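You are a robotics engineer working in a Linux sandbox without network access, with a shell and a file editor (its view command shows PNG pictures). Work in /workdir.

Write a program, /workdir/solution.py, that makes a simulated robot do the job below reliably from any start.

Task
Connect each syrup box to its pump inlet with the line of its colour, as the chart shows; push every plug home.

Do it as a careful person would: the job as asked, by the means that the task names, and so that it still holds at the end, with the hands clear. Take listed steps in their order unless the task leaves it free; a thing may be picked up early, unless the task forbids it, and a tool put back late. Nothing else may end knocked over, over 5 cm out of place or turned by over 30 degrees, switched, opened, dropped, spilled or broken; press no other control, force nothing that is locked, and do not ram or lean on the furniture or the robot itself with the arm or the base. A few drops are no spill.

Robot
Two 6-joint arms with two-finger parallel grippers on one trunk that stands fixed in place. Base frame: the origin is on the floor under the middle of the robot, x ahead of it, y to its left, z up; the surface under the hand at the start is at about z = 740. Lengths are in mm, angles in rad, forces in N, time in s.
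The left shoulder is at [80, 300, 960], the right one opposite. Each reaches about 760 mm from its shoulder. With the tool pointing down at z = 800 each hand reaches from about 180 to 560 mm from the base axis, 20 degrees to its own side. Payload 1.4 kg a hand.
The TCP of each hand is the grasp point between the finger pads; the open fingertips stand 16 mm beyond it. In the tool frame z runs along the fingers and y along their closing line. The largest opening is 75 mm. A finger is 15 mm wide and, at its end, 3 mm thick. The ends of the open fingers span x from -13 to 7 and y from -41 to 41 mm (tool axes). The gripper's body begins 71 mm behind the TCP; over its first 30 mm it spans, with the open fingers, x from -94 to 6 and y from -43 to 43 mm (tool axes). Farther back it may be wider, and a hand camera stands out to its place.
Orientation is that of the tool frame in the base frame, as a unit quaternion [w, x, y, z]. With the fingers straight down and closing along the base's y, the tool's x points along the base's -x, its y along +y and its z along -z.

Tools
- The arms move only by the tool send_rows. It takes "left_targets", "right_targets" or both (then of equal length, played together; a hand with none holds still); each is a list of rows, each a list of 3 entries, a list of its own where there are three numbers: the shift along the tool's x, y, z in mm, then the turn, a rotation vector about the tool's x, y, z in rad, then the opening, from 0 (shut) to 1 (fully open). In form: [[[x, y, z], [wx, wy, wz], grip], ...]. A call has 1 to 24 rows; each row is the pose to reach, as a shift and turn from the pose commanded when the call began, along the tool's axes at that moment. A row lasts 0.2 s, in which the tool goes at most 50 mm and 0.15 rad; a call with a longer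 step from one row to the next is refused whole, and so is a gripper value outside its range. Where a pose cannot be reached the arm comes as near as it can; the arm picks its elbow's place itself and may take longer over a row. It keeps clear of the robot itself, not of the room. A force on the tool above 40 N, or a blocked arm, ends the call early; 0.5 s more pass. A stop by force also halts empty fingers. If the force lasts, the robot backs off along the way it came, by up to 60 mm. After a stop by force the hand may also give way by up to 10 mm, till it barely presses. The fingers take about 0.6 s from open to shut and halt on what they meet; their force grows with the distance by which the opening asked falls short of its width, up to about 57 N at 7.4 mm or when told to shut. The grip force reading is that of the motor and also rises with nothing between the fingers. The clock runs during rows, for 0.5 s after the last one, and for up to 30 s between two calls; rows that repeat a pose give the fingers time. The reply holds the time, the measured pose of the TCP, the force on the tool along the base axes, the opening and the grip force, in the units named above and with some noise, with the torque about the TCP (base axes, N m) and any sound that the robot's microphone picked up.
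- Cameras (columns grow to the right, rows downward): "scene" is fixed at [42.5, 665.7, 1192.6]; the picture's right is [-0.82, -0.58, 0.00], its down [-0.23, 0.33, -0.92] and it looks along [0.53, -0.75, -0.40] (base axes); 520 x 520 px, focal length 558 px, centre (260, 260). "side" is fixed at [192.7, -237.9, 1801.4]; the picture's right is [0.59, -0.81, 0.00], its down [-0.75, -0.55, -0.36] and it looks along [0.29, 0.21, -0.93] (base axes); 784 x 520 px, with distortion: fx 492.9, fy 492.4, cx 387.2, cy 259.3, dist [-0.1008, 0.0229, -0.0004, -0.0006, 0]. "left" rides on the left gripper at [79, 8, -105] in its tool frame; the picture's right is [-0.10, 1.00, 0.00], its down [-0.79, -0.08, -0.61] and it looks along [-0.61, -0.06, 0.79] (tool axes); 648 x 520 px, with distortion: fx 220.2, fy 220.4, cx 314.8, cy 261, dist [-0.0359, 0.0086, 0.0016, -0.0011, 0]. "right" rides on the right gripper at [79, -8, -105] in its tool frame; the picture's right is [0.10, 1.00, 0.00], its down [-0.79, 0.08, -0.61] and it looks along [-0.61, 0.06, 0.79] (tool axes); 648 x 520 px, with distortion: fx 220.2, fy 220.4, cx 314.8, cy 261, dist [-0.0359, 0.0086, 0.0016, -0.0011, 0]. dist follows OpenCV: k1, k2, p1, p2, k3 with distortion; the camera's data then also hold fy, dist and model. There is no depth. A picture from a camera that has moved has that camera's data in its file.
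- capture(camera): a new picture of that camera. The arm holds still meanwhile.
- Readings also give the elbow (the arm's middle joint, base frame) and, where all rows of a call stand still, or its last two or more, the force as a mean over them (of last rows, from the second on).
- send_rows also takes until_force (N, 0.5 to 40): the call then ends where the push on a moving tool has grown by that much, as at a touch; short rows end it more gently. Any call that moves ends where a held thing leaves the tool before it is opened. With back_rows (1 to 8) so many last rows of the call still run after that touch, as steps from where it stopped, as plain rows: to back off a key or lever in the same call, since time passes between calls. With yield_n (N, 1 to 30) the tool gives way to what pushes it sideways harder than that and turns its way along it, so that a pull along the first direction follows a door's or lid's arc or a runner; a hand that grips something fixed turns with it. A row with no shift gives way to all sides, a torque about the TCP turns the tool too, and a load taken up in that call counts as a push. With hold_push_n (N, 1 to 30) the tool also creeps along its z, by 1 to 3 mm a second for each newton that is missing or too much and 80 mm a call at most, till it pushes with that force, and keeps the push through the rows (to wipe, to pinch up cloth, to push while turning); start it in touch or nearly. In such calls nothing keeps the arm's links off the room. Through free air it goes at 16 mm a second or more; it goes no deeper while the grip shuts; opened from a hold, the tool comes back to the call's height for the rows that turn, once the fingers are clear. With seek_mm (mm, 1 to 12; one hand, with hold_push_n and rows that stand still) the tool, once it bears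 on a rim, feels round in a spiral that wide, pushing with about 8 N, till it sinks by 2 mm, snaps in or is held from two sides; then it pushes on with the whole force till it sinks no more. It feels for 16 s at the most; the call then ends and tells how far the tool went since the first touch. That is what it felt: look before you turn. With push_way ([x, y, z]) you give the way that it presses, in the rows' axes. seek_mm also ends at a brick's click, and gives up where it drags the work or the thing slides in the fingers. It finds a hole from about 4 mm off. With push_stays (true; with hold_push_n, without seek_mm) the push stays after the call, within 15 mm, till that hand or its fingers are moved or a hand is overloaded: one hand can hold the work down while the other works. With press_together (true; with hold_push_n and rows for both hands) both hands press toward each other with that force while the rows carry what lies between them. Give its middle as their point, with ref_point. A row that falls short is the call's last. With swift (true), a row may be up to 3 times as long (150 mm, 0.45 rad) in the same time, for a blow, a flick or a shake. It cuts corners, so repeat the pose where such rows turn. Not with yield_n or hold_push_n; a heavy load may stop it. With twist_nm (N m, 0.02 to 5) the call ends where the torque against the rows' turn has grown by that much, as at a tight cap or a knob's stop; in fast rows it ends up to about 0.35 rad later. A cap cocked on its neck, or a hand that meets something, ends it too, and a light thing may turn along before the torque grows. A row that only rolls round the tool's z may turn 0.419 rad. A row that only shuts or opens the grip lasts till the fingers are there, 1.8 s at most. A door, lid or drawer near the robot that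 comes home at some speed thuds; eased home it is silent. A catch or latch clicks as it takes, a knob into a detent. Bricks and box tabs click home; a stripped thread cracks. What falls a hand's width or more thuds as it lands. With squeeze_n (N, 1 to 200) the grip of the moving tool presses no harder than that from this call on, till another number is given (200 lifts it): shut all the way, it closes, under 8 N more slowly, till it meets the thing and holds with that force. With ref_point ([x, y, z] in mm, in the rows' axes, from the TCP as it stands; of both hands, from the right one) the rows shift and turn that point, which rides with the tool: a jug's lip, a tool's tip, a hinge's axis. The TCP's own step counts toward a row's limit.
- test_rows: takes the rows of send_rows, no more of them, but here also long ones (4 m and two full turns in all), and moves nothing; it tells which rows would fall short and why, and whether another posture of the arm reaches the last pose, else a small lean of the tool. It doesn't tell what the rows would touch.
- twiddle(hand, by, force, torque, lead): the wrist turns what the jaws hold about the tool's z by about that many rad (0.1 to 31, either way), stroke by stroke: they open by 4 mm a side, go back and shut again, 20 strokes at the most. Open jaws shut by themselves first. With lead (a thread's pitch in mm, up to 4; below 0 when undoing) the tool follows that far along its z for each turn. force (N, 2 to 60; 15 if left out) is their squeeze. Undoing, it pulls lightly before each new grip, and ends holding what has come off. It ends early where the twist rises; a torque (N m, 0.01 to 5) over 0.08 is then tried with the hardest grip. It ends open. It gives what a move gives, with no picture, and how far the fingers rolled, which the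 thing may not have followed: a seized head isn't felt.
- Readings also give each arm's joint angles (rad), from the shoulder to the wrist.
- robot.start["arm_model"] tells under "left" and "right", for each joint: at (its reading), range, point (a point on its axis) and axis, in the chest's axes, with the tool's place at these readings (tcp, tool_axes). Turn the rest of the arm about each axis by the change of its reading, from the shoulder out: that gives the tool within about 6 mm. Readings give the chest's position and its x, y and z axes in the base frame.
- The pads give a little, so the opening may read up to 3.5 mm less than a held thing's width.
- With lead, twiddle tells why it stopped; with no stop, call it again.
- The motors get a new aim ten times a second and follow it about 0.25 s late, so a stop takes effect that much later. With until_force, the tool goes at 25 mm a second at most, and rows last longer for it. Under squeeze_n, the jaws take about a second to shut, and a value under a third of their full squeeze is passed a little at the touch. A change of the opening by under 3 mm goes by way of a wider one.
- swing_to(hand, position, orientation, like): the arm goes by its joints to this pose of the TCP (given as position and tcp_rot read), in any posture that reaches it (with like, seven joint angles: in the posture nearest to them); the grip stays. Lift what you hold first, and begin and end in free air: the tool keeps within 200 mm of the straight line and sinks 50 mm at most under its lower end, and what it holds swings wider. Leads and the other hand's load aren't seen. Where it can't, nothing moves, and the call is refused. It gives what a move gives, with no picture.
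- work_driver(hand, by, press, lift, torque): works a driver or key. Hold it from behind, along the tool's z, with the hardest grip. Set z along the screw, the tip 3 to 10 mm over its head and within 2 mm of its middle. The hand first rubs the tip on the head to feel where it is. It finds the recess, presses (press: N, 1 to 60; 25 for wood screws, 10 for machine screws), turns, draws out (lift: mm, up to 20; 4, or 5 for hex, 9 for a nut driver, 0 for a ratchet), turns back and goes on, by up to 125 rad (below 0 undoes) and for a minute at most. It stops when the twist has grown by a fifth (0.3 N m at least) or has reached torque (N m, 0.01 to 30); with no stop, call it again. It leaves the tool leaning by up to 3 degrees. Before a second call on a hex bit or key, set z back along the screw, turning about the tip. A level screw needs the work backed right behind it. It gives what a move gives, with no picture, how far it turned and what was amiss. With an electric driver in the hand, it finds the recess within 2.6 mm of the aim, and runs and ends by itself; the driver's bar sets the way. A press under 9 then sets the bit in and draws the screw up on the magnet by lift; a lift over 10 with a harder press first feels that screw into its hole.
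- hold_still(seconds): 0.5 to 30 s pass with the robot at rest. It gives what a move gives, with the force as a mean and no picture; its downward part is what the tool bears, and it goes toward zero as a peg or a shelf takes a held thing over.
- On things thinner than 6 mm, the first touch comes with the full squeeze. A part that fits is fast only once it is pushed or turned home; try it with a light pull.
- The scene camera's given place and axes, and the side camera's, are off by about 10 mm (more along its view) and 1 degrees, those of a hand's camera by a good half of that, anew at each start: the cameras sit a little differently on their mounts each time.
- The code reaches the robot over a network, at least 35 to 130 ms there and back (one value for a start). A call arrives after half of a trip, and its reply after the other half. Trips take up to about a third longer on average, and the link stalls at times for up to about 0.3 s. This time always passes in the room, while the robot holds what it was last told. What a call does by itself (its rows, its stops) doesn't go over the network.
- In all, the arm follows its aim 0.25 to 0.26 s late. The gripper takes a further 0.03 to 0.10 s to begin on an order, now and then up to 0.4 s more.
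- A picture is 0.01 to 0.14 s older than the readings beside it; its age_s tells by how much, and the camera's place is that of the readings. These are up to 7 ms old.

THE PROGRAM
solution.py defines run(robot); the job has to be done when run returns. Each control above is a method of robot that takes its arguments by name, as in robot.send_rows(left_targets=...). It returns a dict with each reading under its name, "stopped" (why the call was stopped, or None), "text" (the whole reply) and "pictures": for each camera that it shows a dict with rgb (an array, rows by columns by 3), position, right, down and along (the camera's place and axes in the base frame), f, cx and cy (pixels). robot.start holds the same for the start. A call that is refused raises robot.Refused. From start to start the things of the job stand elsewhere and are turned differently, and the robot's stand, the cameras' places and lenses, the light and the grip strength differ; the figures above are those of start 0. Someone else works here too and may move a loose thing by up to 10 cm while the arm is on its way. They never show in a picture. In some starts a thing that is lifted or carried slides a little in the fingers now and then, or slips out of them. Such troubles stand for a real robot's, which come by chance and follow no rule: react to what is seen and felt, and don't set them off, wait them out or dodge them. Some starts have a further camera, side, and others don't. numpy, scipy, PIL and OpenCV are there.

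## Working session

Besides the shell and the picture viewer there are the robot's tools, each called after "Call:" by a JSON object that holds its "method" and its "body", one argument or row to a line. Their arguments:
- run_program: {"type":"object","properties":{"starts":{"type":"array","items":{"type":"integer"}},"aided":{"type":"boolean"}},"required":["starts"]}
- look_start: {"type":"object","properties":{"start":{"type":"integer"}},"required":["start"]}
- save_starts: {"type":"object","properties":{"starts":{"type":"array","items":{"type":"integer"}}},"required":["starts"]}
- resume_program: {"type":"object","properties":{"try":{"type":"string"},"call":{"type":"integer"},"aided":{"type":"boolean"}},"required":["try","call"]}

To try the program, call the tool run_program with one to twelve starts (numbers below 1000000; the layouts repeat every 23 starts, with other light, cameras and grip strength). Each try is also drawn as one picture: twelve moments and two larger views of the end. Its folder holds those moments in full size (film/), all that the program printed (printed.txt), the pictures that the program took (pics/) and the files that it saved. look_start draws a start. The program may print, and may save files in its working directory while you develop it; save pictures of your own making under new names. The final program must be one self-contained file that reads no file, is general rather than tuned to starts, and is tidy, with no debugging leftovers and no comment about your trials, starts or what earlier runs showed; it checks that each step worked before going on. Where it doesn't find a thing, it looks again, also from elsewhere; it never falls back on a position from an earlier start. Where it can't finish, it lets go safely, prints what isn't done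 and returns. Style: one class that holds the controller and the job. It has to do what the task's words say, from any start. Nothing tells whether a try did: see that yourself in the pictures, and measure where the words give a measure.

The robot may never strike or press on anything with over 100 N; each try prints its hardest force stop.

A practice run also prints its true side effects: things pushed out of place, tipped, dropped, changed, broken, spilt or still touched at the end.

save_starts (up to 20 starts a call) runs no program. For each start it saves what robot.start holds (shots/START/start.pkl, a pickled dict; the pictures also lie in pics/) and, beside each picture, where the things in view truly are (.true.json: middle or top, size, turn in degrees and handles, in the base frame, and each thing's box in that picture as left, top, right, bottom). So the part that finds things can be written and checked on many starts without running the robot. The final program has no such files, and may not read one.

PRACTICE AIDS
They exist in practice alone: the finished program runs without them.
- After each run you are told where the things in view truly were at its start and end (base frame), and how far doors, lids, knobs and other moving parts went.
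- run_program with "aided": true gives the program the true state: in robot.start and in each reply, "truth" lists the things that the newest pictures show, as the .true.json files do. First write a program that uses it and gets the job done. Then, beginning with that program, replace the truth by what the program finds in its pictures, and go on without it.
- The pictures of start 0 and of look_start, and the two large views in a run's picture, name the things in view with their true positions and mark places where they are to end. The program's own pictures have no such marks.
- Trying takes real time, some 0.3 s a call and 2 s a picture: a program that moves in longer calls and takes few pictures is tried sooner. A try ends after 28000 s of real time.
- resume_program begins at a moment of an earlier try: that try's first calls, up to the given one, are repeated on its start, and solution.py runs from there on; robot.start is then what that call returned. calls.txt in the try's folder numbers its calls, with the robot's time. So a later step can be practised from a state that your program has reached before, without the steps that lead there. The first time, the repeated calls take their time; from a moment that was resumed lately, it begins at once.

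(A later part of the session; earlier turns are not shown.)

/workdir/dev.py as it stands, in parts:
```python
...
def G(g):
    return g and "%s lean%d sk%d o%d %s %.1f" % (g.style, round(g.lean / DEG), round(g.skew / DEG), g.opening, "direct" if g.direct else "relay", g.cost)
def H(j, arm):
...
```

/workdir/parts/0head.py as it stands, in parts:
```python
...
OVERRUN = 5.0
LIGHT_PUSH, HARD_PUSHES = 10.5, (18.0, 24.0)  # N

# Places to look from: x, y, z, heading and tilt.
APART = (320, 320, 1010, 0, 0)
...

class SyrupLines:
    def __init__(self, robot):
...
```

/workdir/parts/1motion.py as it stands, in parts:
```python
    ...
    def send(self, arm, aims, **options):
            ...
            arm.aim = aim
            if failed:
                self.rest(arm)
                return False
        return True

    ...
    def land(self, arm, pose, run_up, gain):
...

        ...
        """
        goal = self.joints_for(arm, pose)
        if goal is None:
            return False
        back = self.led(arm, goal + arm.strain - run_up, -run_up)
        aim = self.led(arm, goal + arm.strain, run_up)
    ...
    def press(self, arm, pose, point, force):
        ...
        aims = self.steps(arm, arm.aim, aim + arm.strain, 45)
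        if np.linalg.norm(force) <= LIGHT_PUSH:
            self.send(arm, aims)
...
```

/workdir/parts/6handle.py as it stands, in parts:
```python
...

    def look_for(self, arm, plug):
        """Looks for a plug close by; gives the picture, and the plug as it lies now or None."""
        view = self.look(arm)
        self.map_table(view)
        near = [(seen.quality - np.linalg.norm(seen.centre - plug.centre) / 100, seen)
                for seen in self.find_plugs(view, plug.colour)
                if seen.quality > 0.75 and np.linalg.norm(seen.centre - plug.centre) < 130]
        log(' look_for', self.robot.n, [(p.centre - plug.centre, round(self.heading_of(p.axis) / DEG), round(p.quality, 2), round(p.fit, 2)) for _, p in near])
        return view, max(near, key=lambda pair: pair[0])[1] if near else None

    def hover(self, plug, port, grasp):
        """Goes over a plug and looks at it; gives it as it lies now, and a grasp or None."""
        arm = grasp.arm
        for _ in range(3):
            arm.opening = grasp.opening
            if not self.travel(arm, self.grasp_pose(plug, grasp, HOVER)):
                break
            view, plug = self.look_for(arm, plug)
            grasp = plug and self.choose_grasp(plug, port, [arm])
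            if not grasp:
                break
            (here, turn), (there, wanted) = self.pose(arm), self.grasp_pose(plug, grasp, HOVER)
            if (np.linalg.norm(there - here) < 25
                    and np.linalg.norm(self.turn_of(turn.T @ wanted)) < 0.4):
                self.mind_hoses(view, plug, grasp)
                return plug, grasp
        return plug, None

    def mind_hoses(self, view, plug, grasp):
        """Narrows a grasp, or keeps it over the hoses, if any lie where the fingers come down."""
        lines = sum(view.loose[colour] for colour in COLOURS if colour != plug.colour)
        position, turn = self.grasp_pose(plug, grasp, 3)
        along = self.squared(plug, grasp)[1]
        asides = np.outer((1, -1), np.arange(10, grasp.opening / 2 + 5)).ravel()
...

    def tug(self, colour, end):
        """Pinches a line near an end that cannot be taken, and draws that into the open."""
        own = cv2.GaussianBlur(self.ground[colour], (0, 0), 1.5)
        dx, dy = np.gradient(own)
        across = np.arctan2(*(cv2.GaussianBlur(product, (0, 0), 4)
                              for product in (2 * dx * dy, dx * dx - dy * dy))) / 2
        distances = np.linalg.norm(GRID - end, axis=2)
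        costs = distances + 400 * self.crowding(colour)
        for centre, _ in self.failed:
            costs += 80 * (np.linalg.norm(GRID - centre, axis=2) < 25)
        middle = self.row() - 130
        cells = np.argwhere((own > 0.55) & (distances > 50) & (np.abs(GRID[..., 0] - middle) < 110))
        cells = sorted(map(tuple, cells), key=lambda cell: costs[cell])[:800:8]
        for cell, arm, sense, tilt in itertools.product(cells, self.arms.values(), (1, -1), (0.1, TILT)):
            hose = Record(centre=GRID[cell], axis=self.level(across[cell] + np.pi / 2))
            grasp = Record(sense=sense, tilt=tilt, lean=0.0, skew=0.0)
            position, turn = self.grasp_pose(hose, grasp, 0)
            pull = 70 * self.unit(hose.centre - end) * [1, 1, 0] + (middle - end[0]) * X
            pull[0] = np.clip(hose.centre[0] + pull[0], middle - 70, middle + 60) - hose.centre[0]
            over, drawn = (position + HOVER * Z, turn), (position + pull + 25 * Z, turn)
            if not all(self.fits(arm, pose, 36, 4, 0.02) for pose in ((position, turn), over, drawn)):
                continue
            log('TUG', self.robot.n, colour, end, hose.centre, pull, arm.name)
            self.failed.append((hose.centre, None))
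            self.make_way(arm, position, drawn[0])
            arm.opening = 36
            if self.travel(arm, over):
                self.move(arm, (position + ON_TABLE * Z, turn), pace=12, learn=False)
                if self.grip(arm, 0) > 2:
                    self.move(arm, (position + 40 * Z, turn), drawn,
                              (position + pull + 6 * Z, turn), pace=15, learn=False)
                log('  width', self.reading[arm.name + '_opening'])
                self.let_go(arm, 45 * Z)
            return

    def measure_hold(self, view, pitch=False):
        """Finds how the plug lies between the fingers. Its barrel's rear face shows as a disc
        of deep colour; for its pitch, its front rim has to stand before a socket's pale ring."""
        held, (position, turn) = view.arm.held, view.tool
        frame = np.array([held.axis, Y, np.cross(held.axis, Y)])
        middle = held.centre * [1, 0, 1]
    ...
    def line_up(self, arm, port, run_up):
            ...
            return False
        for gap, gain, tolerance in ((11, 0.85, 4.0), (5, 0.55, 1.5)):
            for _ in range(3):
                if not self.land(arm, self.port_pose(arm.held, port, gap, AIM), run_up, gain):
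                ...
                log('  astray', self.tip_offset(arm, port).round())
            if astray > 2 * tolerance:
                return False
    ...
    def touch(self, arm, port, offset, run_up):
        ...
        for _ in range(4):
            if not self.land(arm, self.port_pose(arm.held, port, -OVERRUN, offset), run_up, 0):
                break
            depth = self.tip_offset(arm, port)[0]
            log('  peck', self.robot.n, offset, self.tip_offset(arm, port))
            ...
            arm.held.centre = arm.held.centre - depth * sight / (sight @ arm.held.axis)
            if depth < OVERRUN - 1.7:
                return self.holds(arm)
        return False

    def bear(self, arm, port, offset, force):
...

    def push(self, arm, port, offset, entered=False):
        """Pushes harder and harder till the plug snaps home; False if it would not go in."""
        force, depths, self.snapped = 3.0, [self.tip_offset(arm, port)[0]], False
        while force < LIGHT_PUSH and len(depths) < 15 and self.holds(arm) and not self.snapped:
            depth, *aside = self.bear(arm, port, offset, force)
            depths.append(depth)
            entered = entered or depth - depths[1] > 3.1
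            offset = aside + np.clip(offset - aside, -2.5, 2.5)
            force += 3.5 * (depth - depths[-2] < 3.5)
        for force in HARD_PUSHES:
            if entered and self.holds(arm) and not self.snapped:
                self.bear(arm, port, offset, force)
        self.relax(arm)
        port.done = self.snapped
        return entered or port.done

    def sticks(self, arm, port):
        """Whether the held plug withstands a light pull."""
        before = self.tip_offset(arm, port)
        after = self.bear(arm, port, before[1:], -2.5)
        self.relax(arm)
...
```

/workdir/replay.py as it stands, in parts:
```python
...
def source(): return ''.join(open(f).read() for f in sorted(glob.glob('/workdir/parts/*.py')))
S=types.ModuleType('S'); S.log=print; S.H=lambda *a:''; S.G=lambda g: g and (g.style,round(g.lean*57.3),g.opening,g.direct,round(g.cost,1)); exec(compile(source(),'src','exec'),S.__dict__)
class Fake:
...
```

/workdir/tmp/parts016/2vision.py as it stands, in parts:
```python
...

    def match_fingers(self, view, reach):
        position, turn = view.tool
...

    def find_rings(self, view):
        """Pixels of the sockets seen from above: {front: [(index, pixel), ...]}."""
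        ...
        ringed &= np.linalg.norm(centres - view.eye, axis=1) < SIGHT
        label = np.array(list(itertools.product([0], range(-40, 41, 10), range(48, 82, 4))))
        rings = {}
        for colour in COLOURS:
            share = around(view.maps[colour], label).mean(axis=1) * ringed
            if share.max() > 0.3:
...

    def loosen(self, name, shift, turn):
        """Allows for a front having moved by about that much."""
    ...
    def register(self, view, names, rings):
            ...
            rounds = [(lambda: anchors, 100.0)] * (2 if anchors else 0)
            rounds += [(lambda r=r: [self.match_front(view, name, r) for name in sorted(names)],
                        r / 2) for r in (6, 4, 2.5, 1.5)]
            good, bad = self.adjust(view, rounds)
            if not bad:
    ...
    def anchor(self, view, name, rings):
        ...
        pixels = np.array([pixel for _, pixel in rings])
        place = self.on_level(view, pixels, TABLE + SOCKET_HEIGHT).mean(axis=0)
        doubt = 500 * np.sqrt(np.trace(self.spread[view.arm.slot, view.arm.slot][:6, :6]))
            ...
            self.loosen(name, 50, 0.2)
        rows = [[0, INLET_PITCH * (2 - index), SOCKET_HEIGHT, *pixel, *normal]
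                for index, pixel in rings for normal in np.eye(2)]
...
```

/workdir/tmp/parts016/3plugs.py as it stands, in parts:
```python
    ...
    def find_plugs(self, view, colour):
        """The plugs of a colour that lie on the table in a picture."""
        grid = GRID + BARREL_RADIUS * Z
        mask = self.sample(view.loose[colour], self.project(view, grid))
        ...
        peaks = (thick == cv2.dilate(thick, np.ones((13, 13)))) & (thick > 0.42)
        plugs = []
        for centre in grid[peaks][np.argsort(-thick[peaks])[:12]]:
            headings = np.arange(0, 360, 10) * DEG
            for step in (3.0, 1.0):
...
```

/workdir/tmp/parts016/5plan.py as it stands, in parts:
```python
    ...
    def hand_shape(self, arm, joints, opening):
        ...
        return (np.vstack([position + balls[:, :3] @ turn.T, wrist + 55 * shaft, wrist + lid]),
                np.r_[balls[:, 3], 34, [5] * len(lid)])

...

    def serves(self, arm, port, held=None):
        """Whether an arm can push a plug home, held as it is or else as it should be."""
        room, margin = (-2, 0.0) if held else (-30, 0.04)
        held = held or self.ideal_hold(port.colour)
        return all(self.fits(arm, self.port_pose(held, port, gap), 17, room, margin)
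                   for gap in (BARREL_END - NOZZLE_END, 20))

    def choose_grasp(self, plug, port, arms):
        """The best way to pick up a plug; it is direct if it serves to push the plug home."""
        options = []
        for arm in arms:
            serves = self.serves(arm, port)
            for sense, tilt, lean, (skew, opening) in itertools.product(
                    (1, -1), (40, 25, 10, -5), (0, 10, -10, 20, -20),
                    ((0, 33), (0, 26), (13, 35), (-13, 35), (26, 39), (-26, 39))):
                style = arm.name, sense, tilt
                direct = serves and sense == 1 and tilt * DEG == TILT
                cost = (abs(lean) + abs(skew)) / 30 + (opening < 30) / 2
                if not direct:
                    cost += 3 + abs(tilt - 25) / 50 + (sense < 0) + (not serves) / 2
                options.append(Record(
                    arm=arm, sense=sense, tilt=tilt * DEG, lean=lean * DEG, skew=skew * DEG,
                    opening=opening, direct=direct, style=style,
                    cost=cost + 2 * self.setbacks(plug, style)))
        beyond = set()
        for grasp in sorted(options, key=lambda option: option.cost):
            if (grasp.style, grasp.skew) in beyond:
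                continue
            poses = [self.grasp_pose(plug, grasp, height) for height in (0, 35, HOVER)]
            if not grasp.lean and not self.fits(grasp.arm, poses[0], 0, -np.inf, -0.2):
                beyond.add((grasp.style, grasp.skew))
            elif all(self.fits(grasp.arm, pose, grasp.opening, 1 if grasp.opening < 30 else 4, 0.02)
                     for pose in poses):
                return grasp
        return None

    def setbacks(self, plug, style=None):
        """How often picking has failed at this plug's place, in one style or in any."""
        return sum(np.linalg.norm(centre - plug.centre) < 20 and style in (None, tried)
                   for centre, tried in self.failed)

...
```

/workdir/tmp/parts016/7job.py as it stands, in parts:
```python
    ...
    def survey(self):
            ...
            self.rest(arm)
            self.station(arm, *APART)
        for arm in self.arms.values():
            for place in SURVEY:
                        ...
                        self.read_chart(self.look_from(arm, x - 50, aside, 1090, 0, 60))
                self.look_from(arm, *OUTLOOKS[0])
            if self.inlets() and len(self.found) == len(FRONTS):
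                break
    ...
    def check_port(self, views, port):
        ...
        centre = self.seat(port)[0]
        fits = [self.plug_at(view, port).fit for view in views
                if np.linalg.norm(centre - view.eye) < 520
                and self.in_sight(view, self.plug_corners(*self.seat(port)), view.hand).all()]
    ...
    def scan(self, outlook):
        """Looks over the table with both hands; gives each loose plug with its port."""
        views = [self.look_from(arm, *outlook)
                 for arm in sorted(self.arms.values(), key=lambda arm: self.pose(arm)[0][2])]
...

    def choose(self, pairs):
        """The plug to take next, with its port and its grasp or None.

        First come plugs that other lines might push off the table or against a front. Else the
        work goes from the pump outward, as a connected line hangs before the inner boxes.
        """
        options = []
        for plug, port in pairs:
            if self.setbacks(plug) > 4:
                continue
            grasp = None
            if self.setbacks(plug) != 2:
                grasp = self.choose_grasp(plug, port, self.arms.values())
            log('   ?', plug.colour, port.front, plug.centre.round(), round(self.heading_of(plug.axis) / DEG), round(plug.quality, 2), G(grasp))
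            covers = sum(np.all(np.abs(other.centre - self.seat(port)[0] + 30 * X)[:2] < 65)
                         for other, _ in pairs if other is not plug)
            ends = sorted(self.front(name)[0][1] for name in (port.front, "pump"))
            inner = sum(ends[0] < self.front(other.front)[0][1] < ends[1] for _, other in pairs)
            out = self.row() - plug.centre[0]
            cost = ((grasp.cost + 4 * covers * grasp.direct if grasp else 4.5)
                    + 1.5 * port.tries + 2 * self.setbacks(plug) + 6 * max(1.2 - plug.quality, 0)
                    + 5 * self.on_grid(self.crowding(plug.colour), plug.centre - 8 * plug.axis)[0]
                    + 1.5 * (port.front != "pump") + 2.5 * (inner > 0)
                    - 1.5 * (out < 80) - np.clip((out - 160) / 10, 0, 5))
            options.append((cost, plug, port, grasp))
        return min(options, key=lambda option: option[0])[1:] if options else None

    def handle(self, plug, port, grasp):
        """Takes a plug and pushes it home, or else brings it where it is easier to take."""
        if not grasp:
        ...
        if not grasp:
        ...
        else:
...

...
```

```bash
cd /workdir && cat > /tmp/p.py <<'E'
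from ed import sub
sub('0head.py','LIGHT_PUSH, HARD_PUSHES = 10.5, (18.0, 24.0)  # N\n','LIGHT_PUSHES, HARD_PUSHES = (3.0, 6.5, 10.0), (18.0, 22.0, 26.0)  # N\n',
('# Places to look from','class SyrupLines'),
'''# Places to look from: x, y, z, heading and tilt. The outlooks' x counts from the row of fronts.
APART = (320, 320, 1010, 0, 0)
SURVEY = [(330, 160, 960, -10, 42), (340, 300, 930, -50, 30), (340, 240, 940, 30, 35)]
FARTHER_OUT = [(330, 450, 980, 0, 40), (330, 120, 1020, -25, 30), (330, 330, 1020, 15, 30)]
OUTLOOKS = [(-160, 320, 925, 0, 13), (-135, 170, 960, -10, 8), (-145, 430, 940, -10, 12)]


''')
sub('1motion.py','''            if failed:
                self.rest(arm)
''','''            if failed:
                for either in self.arms.values():
                    self.rest(either)
''',
'''        goal = self.joints_for(arm, pose)
        if goal is None:
            return
        ahead''','''        goal = self.joints_for(arm, pose, -0.08)
        if goal is None:
            return
        ahead''',
'if np.linalg.norm(force) <= LIGHT_PUSH:','if np.linalg.norm(force) < HARD_PUSHES[0] - 1:')
sub('5plan.py','[5] * len(lid)','[9] * len(lid)',
('    def serves(','    def setbacks('),
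'''    def serves(self, arm, port, held=None):
        """Whether an arm can push a plug home, held as it is or else as it should be."""
        if not held and port.front != "pump" and arm.side * self.seat(port)[0][1] < -100:
            return False
        room, margin = (-2, 0.0) if held else (-30, 0.04)
        held = held or self.ideal_hold(port.colour)
        return all(self.fits(arm, self.port_pose(held, port, gap), 17, room, margin)
                   for gap in (BARREL_END - NOZZLE_END, 20))

    def has_room(self, plug, grasp, spare=2.0):
        """Whether the hand can come down for a grasp, with so much to spare."""
        room = spare + (2 if grasp.opening > 30 else -1)
        return all(self.fits(grasp.arm, self.grasp_pose(plug, grasp, height), grasp.opening,
                             room, spare / 100) for height in (0, 35, HOVER))

    def choose_grasp(self, plug, port, arms):
        """The best way to pick up a plug; it is direct if it serves to push the plug home."""
        options = []
        for arm in arms:
            serves = self.serves(arm, port)
            for sense, tilt, lean, (skew, opening) in itertools.product(
                    (1, -1), (40, 25, 10, -5), (0, 10, -10, 20, -20),
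                    ((0, 33), (0, 26), (13, 35), (-13, 35), (26, 39), (-26, 39))):
                direct = serves and sense == 1 and tilt * DEG == TILT
                cost = (abs(lean) + abs(skew)) / 30 + (opening < 30) / 2
                if not direct:
                    cost += 3 + abs(tilt - 25) / 50 + (sense < 0) + (not serves) / 2
                options.append(Record(
                    arm=arm, sense=sense, tilt=tilt * DEG, lean=lean * DEG, skew=skew * DEG,
                    opening=opening, direct=direct, cost=cost + 2.5 * self.setbacks(plug, sense)))
        beyond = set()
        for grasp in sorted(options, key=lambda option: option.cost):
            kind = grasp.arm.name, grasp.sense, grasp.tilt, grasp.skew
            if not (grasp.lean or kind in beyond
                    or self.fits(grasp.arm, self.grasp_pose(plug, grasp, 0), 0, -np.inf, -0.2)):
                beyond.add(kind)
            if kind not in beyond and self.has_room(plug, grasp):
                return grasp
        return None

    def choose_pinch(self, colour, end):
        """A free stretch of hose near a line's end and a grasp for it, or None."""
        own = cv2.GaussianBlur(self.ground[colour], (0, 0), 1.5)
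        dx, dy = np.gradient(own)
        across = np.arctan2(*(cv2.GaussianBlur(product, (0, 0), 4)
                              for product in (2 * dx * dy, dx * dx - dy * dy))) / 2

        def distances(place):
            return np.linalg.norm((GRID - place)[..., :2], axis=2)

        costs = distances(end) + 400 * self.crowding(colour)
        for centre, _ in self.failed:
            costs += 60 * (distances(centre) < 25)
        for port in self.ports:
            if port.done or port.filled:
                costs += 120 * (distances(self.seat(port)[0] - 50 * X) < 55)
        cells = np.argwhere((own > 0.55) & (distances(end) > 45)
                            & (np.abs(GRID[..., 0] - self.row() + 140) < 125))
        for cell, lean, arm, sense, tilt in itertools.product(
                sorted(map(tuple, cells), key=lambda cell: costs[cell])[:600:10],
                (0, 0.3, -0.3), self.arms.values(), (1, -1), (0.0, 0.4)):
            hose = Record(centre=GRID[cell], axis=self.level(across[cell] + np.pi / 2))
            grasp = Record(arm=arm, sense=sense, tilt=tilt, lean=lean, skew=0.0, opening=26)
            if self.has_room(hose, grasp, 4):
                return hose, grasp
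        return None

''',
'''    def setbacks(self, plug, style=None):
        """How often picking has failed at this plug's place, in one style or in any."""
        return sum(np.linalg.norm(centre - plug.centre) < 20 and style in (None, tried)''',
'''    def setbacks(self, plug, sense=None):
        """How often picking has failed at this plug's place, from one end or in any way."""
        return sum(np.linalg.norm(centre - plug.centre) < 20 and sense in (None, tried)''')
sub('6handle.py',
('    def look_for(','    def mind_hoses('),
'''    def look_for(self, arm, plug):
        """Looks for a plug close by; gives the picture, and the plug as it lies now or None."""
        view = self.look(arm)
        self.map_table(view)
        near = [(seen.quality - np.linalg.norm(seen.centre - plug.centre) / 100, seen)
                for seen in self.find_plugs(view, plug.colour)
                if seen.quality > 0.75 and np.linalg.norm(seen.centre - plug.centre) < 130]
        barrel = self.project(view, plug.centre + np.outer(range(-12, 13, 4), plug.axis))
        log(' look_for', self.robot.n, self.sample(view.maps["white"], barrel).mean().round(2), [(p.centre - plug.centre, round(self.heading_of(p.axis) / DEG), round(p.quality, 2), round(p.fit, 2)) for _, p in near])
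        if self.sample(view.maps["white"], barrel).mean() < 0.3:  # hidden or shaded, not gone
            near.append((0.85, plug))
        return view, max(near, key=lambda pair: pair[0])[1] if near else None

    def hover(self, plug, port, grasp):
        """Goes over a plug and looks at it; gives it as it lies now, and a grasp or None."""
        arm = grasp.arm
        for _ in range(3):
            arm.opening = grasp.opening
            if not self.travel(arm, self.grasp_pose(plug, grasp, HOVER)):
                break
            view, plug = self.look_for(arm, plug)
            if plug and not self.has_room(plug, grasp, 0):
                grasp = self.choose_grasp(plug, port, [arm])
            if not (plug and grasp):
                break
            (here, turn), (there, wanted) = self.pose(arm), self.grasp_pose(plug, grasp, HOVER)
            if (np.linalg.norm(there - here) < 30
                    and np.linalg.norm(self.turn_of(turn.T @ wanted)) < 0.4):
                self.mind_hoses(view, plug, grasp)
                return plug, grasp
        return plug, None

''',
('    def tug(','    def measure_hold('),
'''    def tug(self, colour, end):
        """Pinches a line near an end that cannot be taken, and draws that into the open."""
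        hose, grasp = self.choose_pinch(colour, end) or (None, None)
        log('TUG', self.robot.n, colour, end, hose and (hose.centre, grasp.arm.name, grasp.tilt, grasp.lean))
        if not hose:
            return
        arm = grasp.arm
        self.failed.append((hose.centre, None))
        self.make_way(arm, hose.centre)
        arm.opening = grasp.opening
        if not self.travel(arm, self.grasp_pose(hose, grasp, HOVER)):
            return
        view, asides = self.look(arm), np.arange(-24, 25)
        spots = hose.centre + np.outer(asides, np.cross(Z, hose.axis))
        shares = self.sample(view.maps[colour], self.project(view, spots + 4 * Z))
        scores = np.convolve(shares, np.ones(7) / 7, "same") - np.abs(asides) / 100
        hose.centre = spots[scores.argmax()]
        log('  hose', asides[scores.argmax()], scores.max().round(2))
        if scores.max() < 0.4 or not self.has_room(hose, grasp, -2):
            return
        self.move(arm, self.grasp_pose(hose, grasp, 30), self.grasp_pose(hose, grasp, ON_TABLE),
                  pace=12, learn=False)
        if self.grip(arm, 0) > 2:
            middle = self.row() - 130
            beyond_end = np.linalg.norm(hose.centre - end) > 130 or abs(middle - end[0]) < 45
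            pull = 60 * beyond_end * self.unit(hose.centre - end) + (middle - end[0]) * X
            pull[0] = np.clip(hose.centre[0] + pull[0], middle - 70, middle + 60) - hose.centre[0]
            log('  width', self.reading[arm.name + '_opening'], pull)
            self.draw(arm, pull * [1, 1, 0])
        self.let_go(arm, 55 * Z)

    def draw(self, arm, pull):
        """Lifts a pinched hose and draws it step by step, no further than it follows freely."""
        start, turn = self.pose(arm)
        count = int(np.linalg.norm(pull) / 18) + 2
        for share, height in zip(np.linspace(0, 1, count), [20] + [28] * (count - 2) + [12]):
            goal = start + share * pull + height * Z
            if not (self.fits(arm, (goal, turn), 26, -3)
                    and self.move(arm, (goal, turn), pace=20, learn=False)
                    and np.linalg.norm(self.pose(arm)[0] - goal) < 15):
                log('  held back', share, self.pose(arm)[0] - goal)
                return

''',
'''        for gap, gain, tolerance in ((11, 0.85, 4.0), (5, 0.55, 1.5)):
            for _ in range(3):''','''        for gap, gain, tolerance in ((11, 0.85, 4.0), (5, 0.55, 1.5)):
            for _ in range(4):''',
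'if astray > 2 * tolerance:','if astray > tolerance + 4:',
'''            if depth < OVERRUN - 1.7:
                return self.holds(arm)
        return False
''','''            if -2 < depth < OVERRUN - 1.7:
                break
        return self.holds(arm)
''',
'''run_up, 0):
                break
            depth''','''run_up, 0):
                return False
            depth''',
('    def push(self','    def sticks('),
'''    def push(self, arm, port, offset, entered=False):
        """Pushes harder and harder till the plug snaps home; False if it would not go in."""
        depths, self.snapped = [self.tip_offset(arm, port)[0]], False
        forces = [*LIGHT_PUSHES, *HARD_PUSHES]
        while forces and len(depths) < 16 and self.holds(arm) and not self.snapped:
            if forces[0] in HARD_PUSHES and not entered:
                break
            depth, *aside = self.bear(arm, port, offset, forces[0])
            depths.append(depth)
            if forces[0] in HARD_PUSHES and depth < 4:
                break
            entered = entered or depth - depths[1] > 3.1
            offset = aside + np.clip(offset - aside, -2.5, 2.5)
            if depth - depths[-2] < 3.5:
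                forces.pop(0)
        self.relax(arm)
        port.done = self.snapped
        return entered or port.done

''')
sub('7job.py',
'''                self.look_from(arm, *OUTLOOKS[0])
            if self.inlets()''','''                self.station(arm, *APART)
            if self.inlets()''',
'''        fits = [self.plug_at(view, port).fit for view in views
                if np.linalg.norm''','''        fits = [self.plug_at(view, port).fit for view in views
                if port.front in view.seen and np.linalg.norm''',
'views = [self.look_from(arm, *outlook)','views = [self.look_from(arm, self.row() + outlook[0], *outlook[1:])',
('    def choose(self','    def fish('),
'''    def choose(self, pairs):
        """The plug to take next, with its port and its grasp or None.

        First come plugs that other lines might push off the table or against a front. Else the
        work goes from the pump outward: a line's box end drags its pump end under the others,
        and a connected line hangs before the inner boxes.
        """
        options = []
        for plug, port in pairs:
            setbacks = self.setbacks(plug)
            if setbacks > 6:
                continue
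            grasp = None if setbacks in (3, 5) else self.choose_grasp(plug, port, self.arms.values())
            out = self.row() - plug.centre[0]
            cost = (1.5 * port.tries + 2 * setbacks + 6 * max(1.2 - plug.quality, 0)
                    + 5 * self.on_grid(self.crowding(plug.colour), plug.centre - 8 * plug.axis)[0]
                    - 1.5 * (out < 80) - np.clip((out - 160) / 10, 0, 5))
            others = [(other, its) for other, its in pairs if other is not plug]
            if grasp and grasp.direct:
                cost += 4 * sum(np.all(np.abs(other.centre - self.seat(port)[0] + 30 * X)[:2] < 65)
                                for other, _ in others)
            if port.front == "pump":
                cost += min(grasp.cost, 1.0) if grasp else 3.0
            else:
                ends = sorted(self.front(name)[0][1] for name in (port.front, "pump"))
                cost += 2 + (grasp.cost if grasp else 4.5)
                cost += 2.5 * any(ends[0] < self.front(its.front)[0][1] < ends[1] for _, its in others)
                cost += 8 * any(other.colour == plug.colour for other, _ in others)
            log('   ?', plug.colour, port.front, plug.centre.round(), round(self.heading_of(plug.axis) / DEG), round(plug.quality, 2), G(grasp), round(cost, 1))
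            options.append((cost, plug, port, grasp))
        return min(options, key=lambda option: option[0])[1:] if options else None

    def handle(self, plug, port, grasp):
        """Takes a plug and pushes it home, or else brings it where it is easier to take."""
        if not grasp:
            self.failed.append((plug.centre, None))
            return self.tug(plug.colour, plug.centre)
        arm, sense = grasp.arm, grasp.sense
        log('HANDLE', self.robot.n, self.reading['clock'], plug.colour, port.front, G(grasp))
        self.make_way(arm, plug.centre, self.seat(port)[0])
        grasp = self.pick(plug, port, grasp)
        if not grasp:
            self.failed.append((plug.centre, sense))
            log(' PICK FAILED')
        else:
            port.tries += 1 if grasp.direct else 0.3
            if grasp.direct:
                self.plug_in(arm, port)
                log(' DONE' if port.done else ' INSERT FAILED', self.robot.n)
        if arm.held:
            self.set_down(arm, port)

''',
'''                self.station(arm, *OUTLOOKS[0])
        missing''','''                self.station(arm, *APART)
        missing''')
E
python3 /tmp/p.py && sed -i 's/(g.style, round/((g.arm.name, g.sense, round(g.tilt \/ DEG)), round/' dev.py && sed -i 's/(g.style,round/((g.arm.name,g.sense,round(g.tilt*57.3)),round/' replay.py && cat t_mock.py && cat t_reg.py
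```

```text
from replay import *
import time
from scipy.spatial.transform import Rotation
def mock(run,a,b):
    start,C=calls(run); j,vr=view_at(start,C,b); j,arm=at(start,C,a,j); vl=j.look(arm,True); j,_=at(start,C,b,j)
    V={v.arm.name:v for v in (vl,vr)}
    for v in V.values(): j.map_table(v)
    j.ports=[S.Record(colour=c,front=f,index=i,done=False,tries=0,filled=False,missed=0,pushes=0) for c,k in dict(red=2, yellow=3, blue=0, orange=1, green=4).items() for f,i in((c,2),('pump',k))]
    j.ground={}; j.failed=[]; j.chart=np.eye(5)[[2,3,0,1,4]]
    def look(arm,search=False): v=V[arm.name]; v.seen=set(S.FRONTS); return v
    j.look=look; r=j.robot; r.k=0
    def send_rows(**kw):
        h=[k for k in kw if k.endswith('targets')][0][:-8]; arm=j.arms[h]; rows=kw[h+'_targets']; o,A=j.forward(arm,arm.aim)[:2]
        P=np.array([[0,0,0]]+[x[0] for x in rows]); assert np.linalg.norm(np.diff(P,axis=0),axis=1).max()<(150 if kw.get('swift') else 50)
        P,R=o+A@rows[-1][0],A@j.turn(rows[-1][1]); q=j.inverse(arm,(P,R),arm.aim)[0]; r.n+=1
        q=arm.joints if kw.get('swift') else np.clip(arm.joints,q-arm.lead[1],q-arm.lead[0]); P,R=j.forward(arm,q)[:2]; x,y,z,w=Rotation.from_matrix(R).as_quat()
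        if kw.get('swift'): r.k+=1
        return {'clock':j.reading['clock']+.2*len(rows)+.6,'stopped':None,'text':'','heard':'snap' if kw.get('swift') and r.k%8==0 else None,h+'_position':P,h+'_tcp_rot':[w,x,y,z],h+'_joint angles':np.insert(q,2,0),h+'_opening':max(16.5,rows[-1][2]*75)}
    r.send_rows=send_rows; j.measure_hold=lambda *a,**k:None
    return j
if __name__=='__main__':
    for s in [15,3]:
        j=mock('011_start%d'%s,14,24); t=time.time()
        pairs=j.scan(S.OUTLOOKS[0]); c=j.choose(pairs); print('T',time.time()-t); 
        t0=j.touch; j.touch=lambda *a:t0(*a) or True
        S.log=lambda *a: a[0].strip() in('peck','F') or print(*a)
        j.handle(*c); print('T',time.time()-t); j.scan(S.OUTLOOKS[0])
        p,port=pairs[7]; j.handle(p,port,None); print('T',time.time()-t); j.scan(S.OUTLOOKS[1]); j.fish(pairs[0][1],pairs[1:]);j.scan(S.OUTLOOKS[2])
        p,port=pairs[2]; g=j.choose_grasp(p,port,j.arms.values()); g=j.pick(p,port,g); t=time.time(); j.set_down(g.arm,port); print('T',time.time()-t)
        S.SEEN=-1; j.push_home(port); S.SEEN=.36
        for pl in S.FARTHER_OUT+[(495,40,1090,0,60),(445,140,1090,0,60)]: print([j.station(a,*pl) for a in j.arms.values()],end='')
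        j.finish()
from replay import *
import re,os,time
S.log=lambda *a:None
S.FAR,S.SLK=eval(os.environ.get('P','750,[2.5, 1.5, 2, 4, 4, 4]'))
cv2.setNumThreads(1)
for run in sorted(r for p in sys.argv[1:] for r in glob.glob('runs/'+p)):
    start,C=calls(run[5:]); ev={}; fr=None; t0=time.time()
    for l in open(run+'/log.txt'):
        t=l.split()
        if t[0]=='HANDLE': fr=t[4]
        if t[0]=='present': ev[int(t[1])]=(fr,2,.02)
        if t[0]=='gap': ev[int(t[2])]=(fr,.5,.005)
        if t[0] in('DONE','INSERT') and fr!='pump': ev[min([n for n in caps(C) if n>int(t[-1])],default=0)]=(fr,5,.08)
        if t[0]=='look_for': ev[int(t[1])]=None
    j,_=at(start,C,caps(C)[0]); un=[]; X=[]; jump=[]; ns=0
    for i,n in enumerate(caps(C)):
        j,arm=at(start,C,n,j); st=pickle.loads(C[n][2]['job']); j.ports=st['ports']; arm.held=st['arms'][arm.name].held
        if i<2: j.calibrate_mount(j.snap(arm)); continue
        e=ev.get(n,0)
        if e: j.loosen(*e)
        p0=j.pose(arm)[0]-j.front('pump')[0]; v=j.look(arm,e==0 or bool(e and e[1]>1)); ns+=len(v.seen)
        if i>12: X.append(np.r_[j.state[41:43],j.state[43]*57.3,j.state[0]*57.3,j.state[13]*57.3]); jump.append(j.pose(arm)[0]-j.front('pump')[0]-p0)
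        if e and e[1]<3 and e[0] not in v.seen: un.append(n)
    X=np.array(X); print(run[9:],'unseen',un,'seen %.2f'%(ns/i),'pump',X.mean(0).round(1),np.ptp(X,axis=0).round(1),'jump',np.std(jump,0).round(1),np.abs(jump).max(0).round(1),'%.2fs'%((time.time()-t0)/i),flush=True)
```

```bash
cd /workdir && cat > /tmp/p.py <<'E'
from ed import sub
sub('2vision.py',
('    def find_rings(','        label = np.array(list(itertools.product([0]'),
'''    def blobs(self, view, image, height):
        """Places at a height over the table where a colour is as thick as a plug, thickest first."""
        grid = GRID + height * Z
        thick = cv2.GaussianBlur(self.sample(image, self.project(view, grid)), (0, 0), 7 / GRID_STEP)
        peaks = (thick == cv2.dilate(thick, np.ones((13, 13)))) & (thick > 0.42)
        return grid[peaks][np.argsort(-thick[peaks])]

    def find_mouths(self, view):
        """Places of sockets: of dark holes in pale rings, and behind the plugs that are home."""
        grey = np.log(view.maps["grey"] + 10)
        pit = cv2.GaussianBlur(grey, (0, 0), 3.0) - cv2.GaussianBlur(grey, (0, 0), 1.2)
        peaks = (pit == cv2.dilate(pit, np.ones((7, 7)))) & (pit > 0.08) & (view.hidden == 0)
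        holes = self.on_level(view, np.argwhere(peaks)[:, ::-1] * 1.0, TABLE + SOCKET_HEIGHT)
        hole, ring, beyond = (
            np.percentile(self.sample(grey, self.project(view, holes[:, None] + radius * SPOKES)),
                          share, axis=1) for radius, share in ((0, 50), (8.5, 15), (18.5, 70)))
        mouths = list(holes[(ring > beyond + 0.2) & (ring > hole + 0.15)])
        for port in self.ports:
            if port.done:
                seat, way = self.seat(port)
                barrels = self.blobs(view, view.maps[port.colour], SOCKET_HEIGHT)
                mouths += list(barrels[np.linalg.norm(barrels - seat, axis=1) < 55][:2]
                               + BARREL_END * way)
        return np.array([mouth for mouth in mouths if np.linalg.norm(mouth - view.eye) < SIGHT])

    def find_rings(self, view):
        """Pixels of the sockets seen from above: {front: [(index, pixel), ...]}."""
        mouths = self.find_mouths(view)
        if not len(mouths):
            return {}
        pixels = self.project(view, mouths)
''',
('            share = around(view.maps[colour], label)','    def loosen('),
'''            share = self.sample(view.maps[colour],
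                                self.project(view, mouths[:, None] + label)).mean(axis=1)
            if share.max() > 0.3:
                rings[colour] = [(2, pixels[share.argmax()])]
        for first, last in itertools.permutations(mouths, 2):
            span = first - last
            if abs(span[1] / (4 * INLET_PITCH) - 1) < 0.25 and abs(span[0]) < 80:
                gaps = np.linalg.norm(np.linspace(first, last, 5)[:, None] - mouths, axis=2)
                if gaps.min(axis=1).max() < 8:
                    rings["pump"] = list(enumerate(pixels[gaps.argmin(axis=1)]))
        return rings

''',
'''            rounds += [(lambda r=r: [self.match_front(view, name, r) for name in sorted(names)],
                        r / 2) for r in (6, 4, 2.5, 1.5)]
''','''            rounds += [(lambda r=r: self.match_fronts(view, names, r), r / 2)
                       for r in (6, 4, 2.5, 1.5)]
''',
'''    def match_fingers(''','''    def match_fronts(self, view, names, reach):
        self.mask_view(view)
        return [self.match_front(view, name, reach) for name in sorted(names)]

    def match_fingers(''',
('        place = self.on_level(view, pixels, TABLE + SOCKET_HEIGHT).mean','        rows = [[0, INLET'),
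'''        places = self.on_level(view, pixels, TABLE + SOCKET_HEIGHT)
        gap = np.linalg.norm(places - [self.socket(name, i)[0] for i, _ in rings], axis=1).max()
        doubt = 500 * np.sqrt(np.trace(self.spread[view.arm.slot, view.arm.slot][:6, :6]))
        if name not in self.found or name != "pump" and (view.seen or gap > 12 + doubt):
            self.state[self.slots[name]] = *places.mean(axis=0)[:2], 0.0
            self.loosen(name, 50, 0.2)
        elif view.seen:
            self.loosen(name, gap, gap / 100)
''')
sub('3plugs.py',('        grid = GRID + BARREL_RADIUS * Z','            headings = np.arange(0, 360'),
'''        plugs = []
        for centre in self.blobs(view, view.loose[colour], BARREL_RADIUS)[:12]:
''')
E
python3 /tmp/p.py && cat > t_moved.py <<'E'
from replay import *
import re,time
S.log=lambda *a:None
rng=np.random.default_rng(1)
for run in ('016_start27','016_start21','016_start26'):
    s,C=calls(run); cs=caps(C)
    hs=[int(m) for m in re.findall(r'^(?:HANDLE|TUG) (\d+)',open('runs/'+run+'/log.txt').read(),re.M)]
    for n in hs[:12:2]:
        two=[c for c in cs if c<=n][-2:]; o=[]
        for name,d in (('pump',(0,0,0)),('pump',(4,3,.02)),('pump',(10,-10,.1)),('pump',(25,20,-.2)),('blue',(10,8,.15))):
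            j,_=at(s,C,two[0]); x0=j.state[j.slots[name]].copy(); j.state[j.slots[name]]+=d; seen=''; t=time.time()
            for c in two:
                j,arm=at(s,C,c,j); v=j.look(arm,True); seen+=str(int(name in v.seen))
            o.append('%s %s'%(seen,((j.state[j.slots[name]]-x0)*[1,1,57.3]).round(1)))
        print(run[9:],n,sum(p.done for p in j.ports),*o,'%.1f'%(time.time()-t))
E
python3 t_moved.py | sed 's/  */ /g'
```

```text
27 33 0 11 [ 0.5 0.2 -0. ] 11 [ 0.5 0.1 -0. ] 11 [ 0.5 0.1 -0. ] 11 [ 0.5 0.1 -0. ] 01 [ 0.6 0.1 -0.2] 0.4
27 94 2 11 [-0.1 -0.2 -0. ] 01 [3.5 3. 1.1] 01 [ 0.1 -0.1 -0. ] 11 [ 0. -0. -0.] 11 [-1.1 -0.2 0.1] 0.3
27 155 4 11 [-0.2 -0.1 0.2] 11 [-0.3 -0.2 0.3] 11 [-0.3 -0.2 0.3] 01 [-0.2 -0.3 0.3] 11 [-0. 0. -0.3] 0.5
27 218 6 11 [-0.1 0. 0. ] 11 [-0.2 -0.1 0.1] 11 [-0.3 -0.2 0.1] 11 [-0.2 -0. 0.1] 11 [ 0.3 0.4 -0.2] 0.5
27 274 7 11 [-0. -0. -0.] 01 [-0.2 0.4 0. ] 11 [ 0.1 -0. 0.2] 11 [ 0. -0.2 0.1] 01 [-1. 0.8 -0.2] 0.5
27 323 8 11 [ 0. -0.1 -0. ] 11 [ 0.2 -0.2 0.2] 11 [ 0.1 -0.2 0.1] 11 [ 0.1 -0.2 0. ] 11 [0.4 0. 0.2] 0.4
21 33 0 11 [ 0.7 -0.2 -0. ] 11 [ 0.6 -0.2 -0. ] 11 [ 0.6 -0.2 -0. ] 11 [ 0.6 -0.2 -0. ] 11 [ 0.7 -0.1 0. ] 0.3
21 98 2 11 [ 0. -0.5 -0.1] 11 [3.4 3. 1.1] 11 [ 0.1 -0.4 -0. ] 11 [ 0.1 -0.3 -0. ] 11 [-0.2 -0.5 0.1] 0.3
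21 158 4 11 [ 0.2 -0.4 0.4] 11 [ 0.3 -0.7 0.4] 11 [ 0.3 -0.7 0.5] 01 [ 0.2 -0.5 0.4] 11 [ 0.1 -0.1 -0. ] 0.4
21 226 6 11 [-0.2 -0.3 0.2] 11 [-0.6 -0.4 0.3] 11 [-0.5 -0.3 0.4] 01 [-0.5 -0.3 0.3] 11 [ 0.4 0.2 -0.3] 0.5
21 338 7 11 [-0. -0.1 -0. ] 11 [-0.2 -0.4 0.1] 11 [-0.2 -0.4 0.1] 11 [-0.2 -0.4 0.1] 11 [ 0.5 0.1 -0.1] 0.5
21 405 9 11 [ 0. -0. 0.] 01 [-0.9 0.4 0.3] 11 [-0.2 -0.1 0.1] 11 [-0.3 0. 0.2] 11 [ 0.3 0.3 -0.2] 0.6
26 33 0 11 [-0.1 0.4 0.1] 11 [-0. 0.4 0.1] 11 [-0. 0.4 0.1] 11 [-0.1 0.4 0.1] 11 [0. 0.4 0.2] 0.4
26 98 2 11 [-0. -0.4 0.2] 11 [-0. -0.5 0.3] 11 [-0. -0.5 0.3] 01 [ 0.1 -0.7 0.2] 11 [-0.2 -0.3 -0.5] 0.4
26 158 4 11 [-0.2 0. 0.1] 01 [-1.4 -0.5 0.5] 01 [-1.4 -0.4 0.5] 01 [-1.2 -0.3 0.4] 11 [ 0.1 -0. -0.5] 0.4
26 208 5 11 [-0.1 -0.1 0. ] 11 [-0.5 -0.2 0.3] 11 [-0.8 -0. 0.4] 11 [-0.7 -0.1 0.4] 11 [-0. -0.1 -0.4] 0.5
26 278 7 11 [-0. -0.1 -0. ] 11 [-1.1 0. -0.7] 01 [-0.5 0.4 -0.2] 11 [-0.7 0.6 -0.2] 11 [ 0.1 -0.1 -0.4] 0.5
26 346 7 11 [-4. -2.7 -0.4] 11 [-0.2 -0.2 -0.3] 11 [-1.9 -1.1 -1.5] 11 [-3. -2.7 -0.9] 11 [ 0. 0.2 -0.3] 0.7
```

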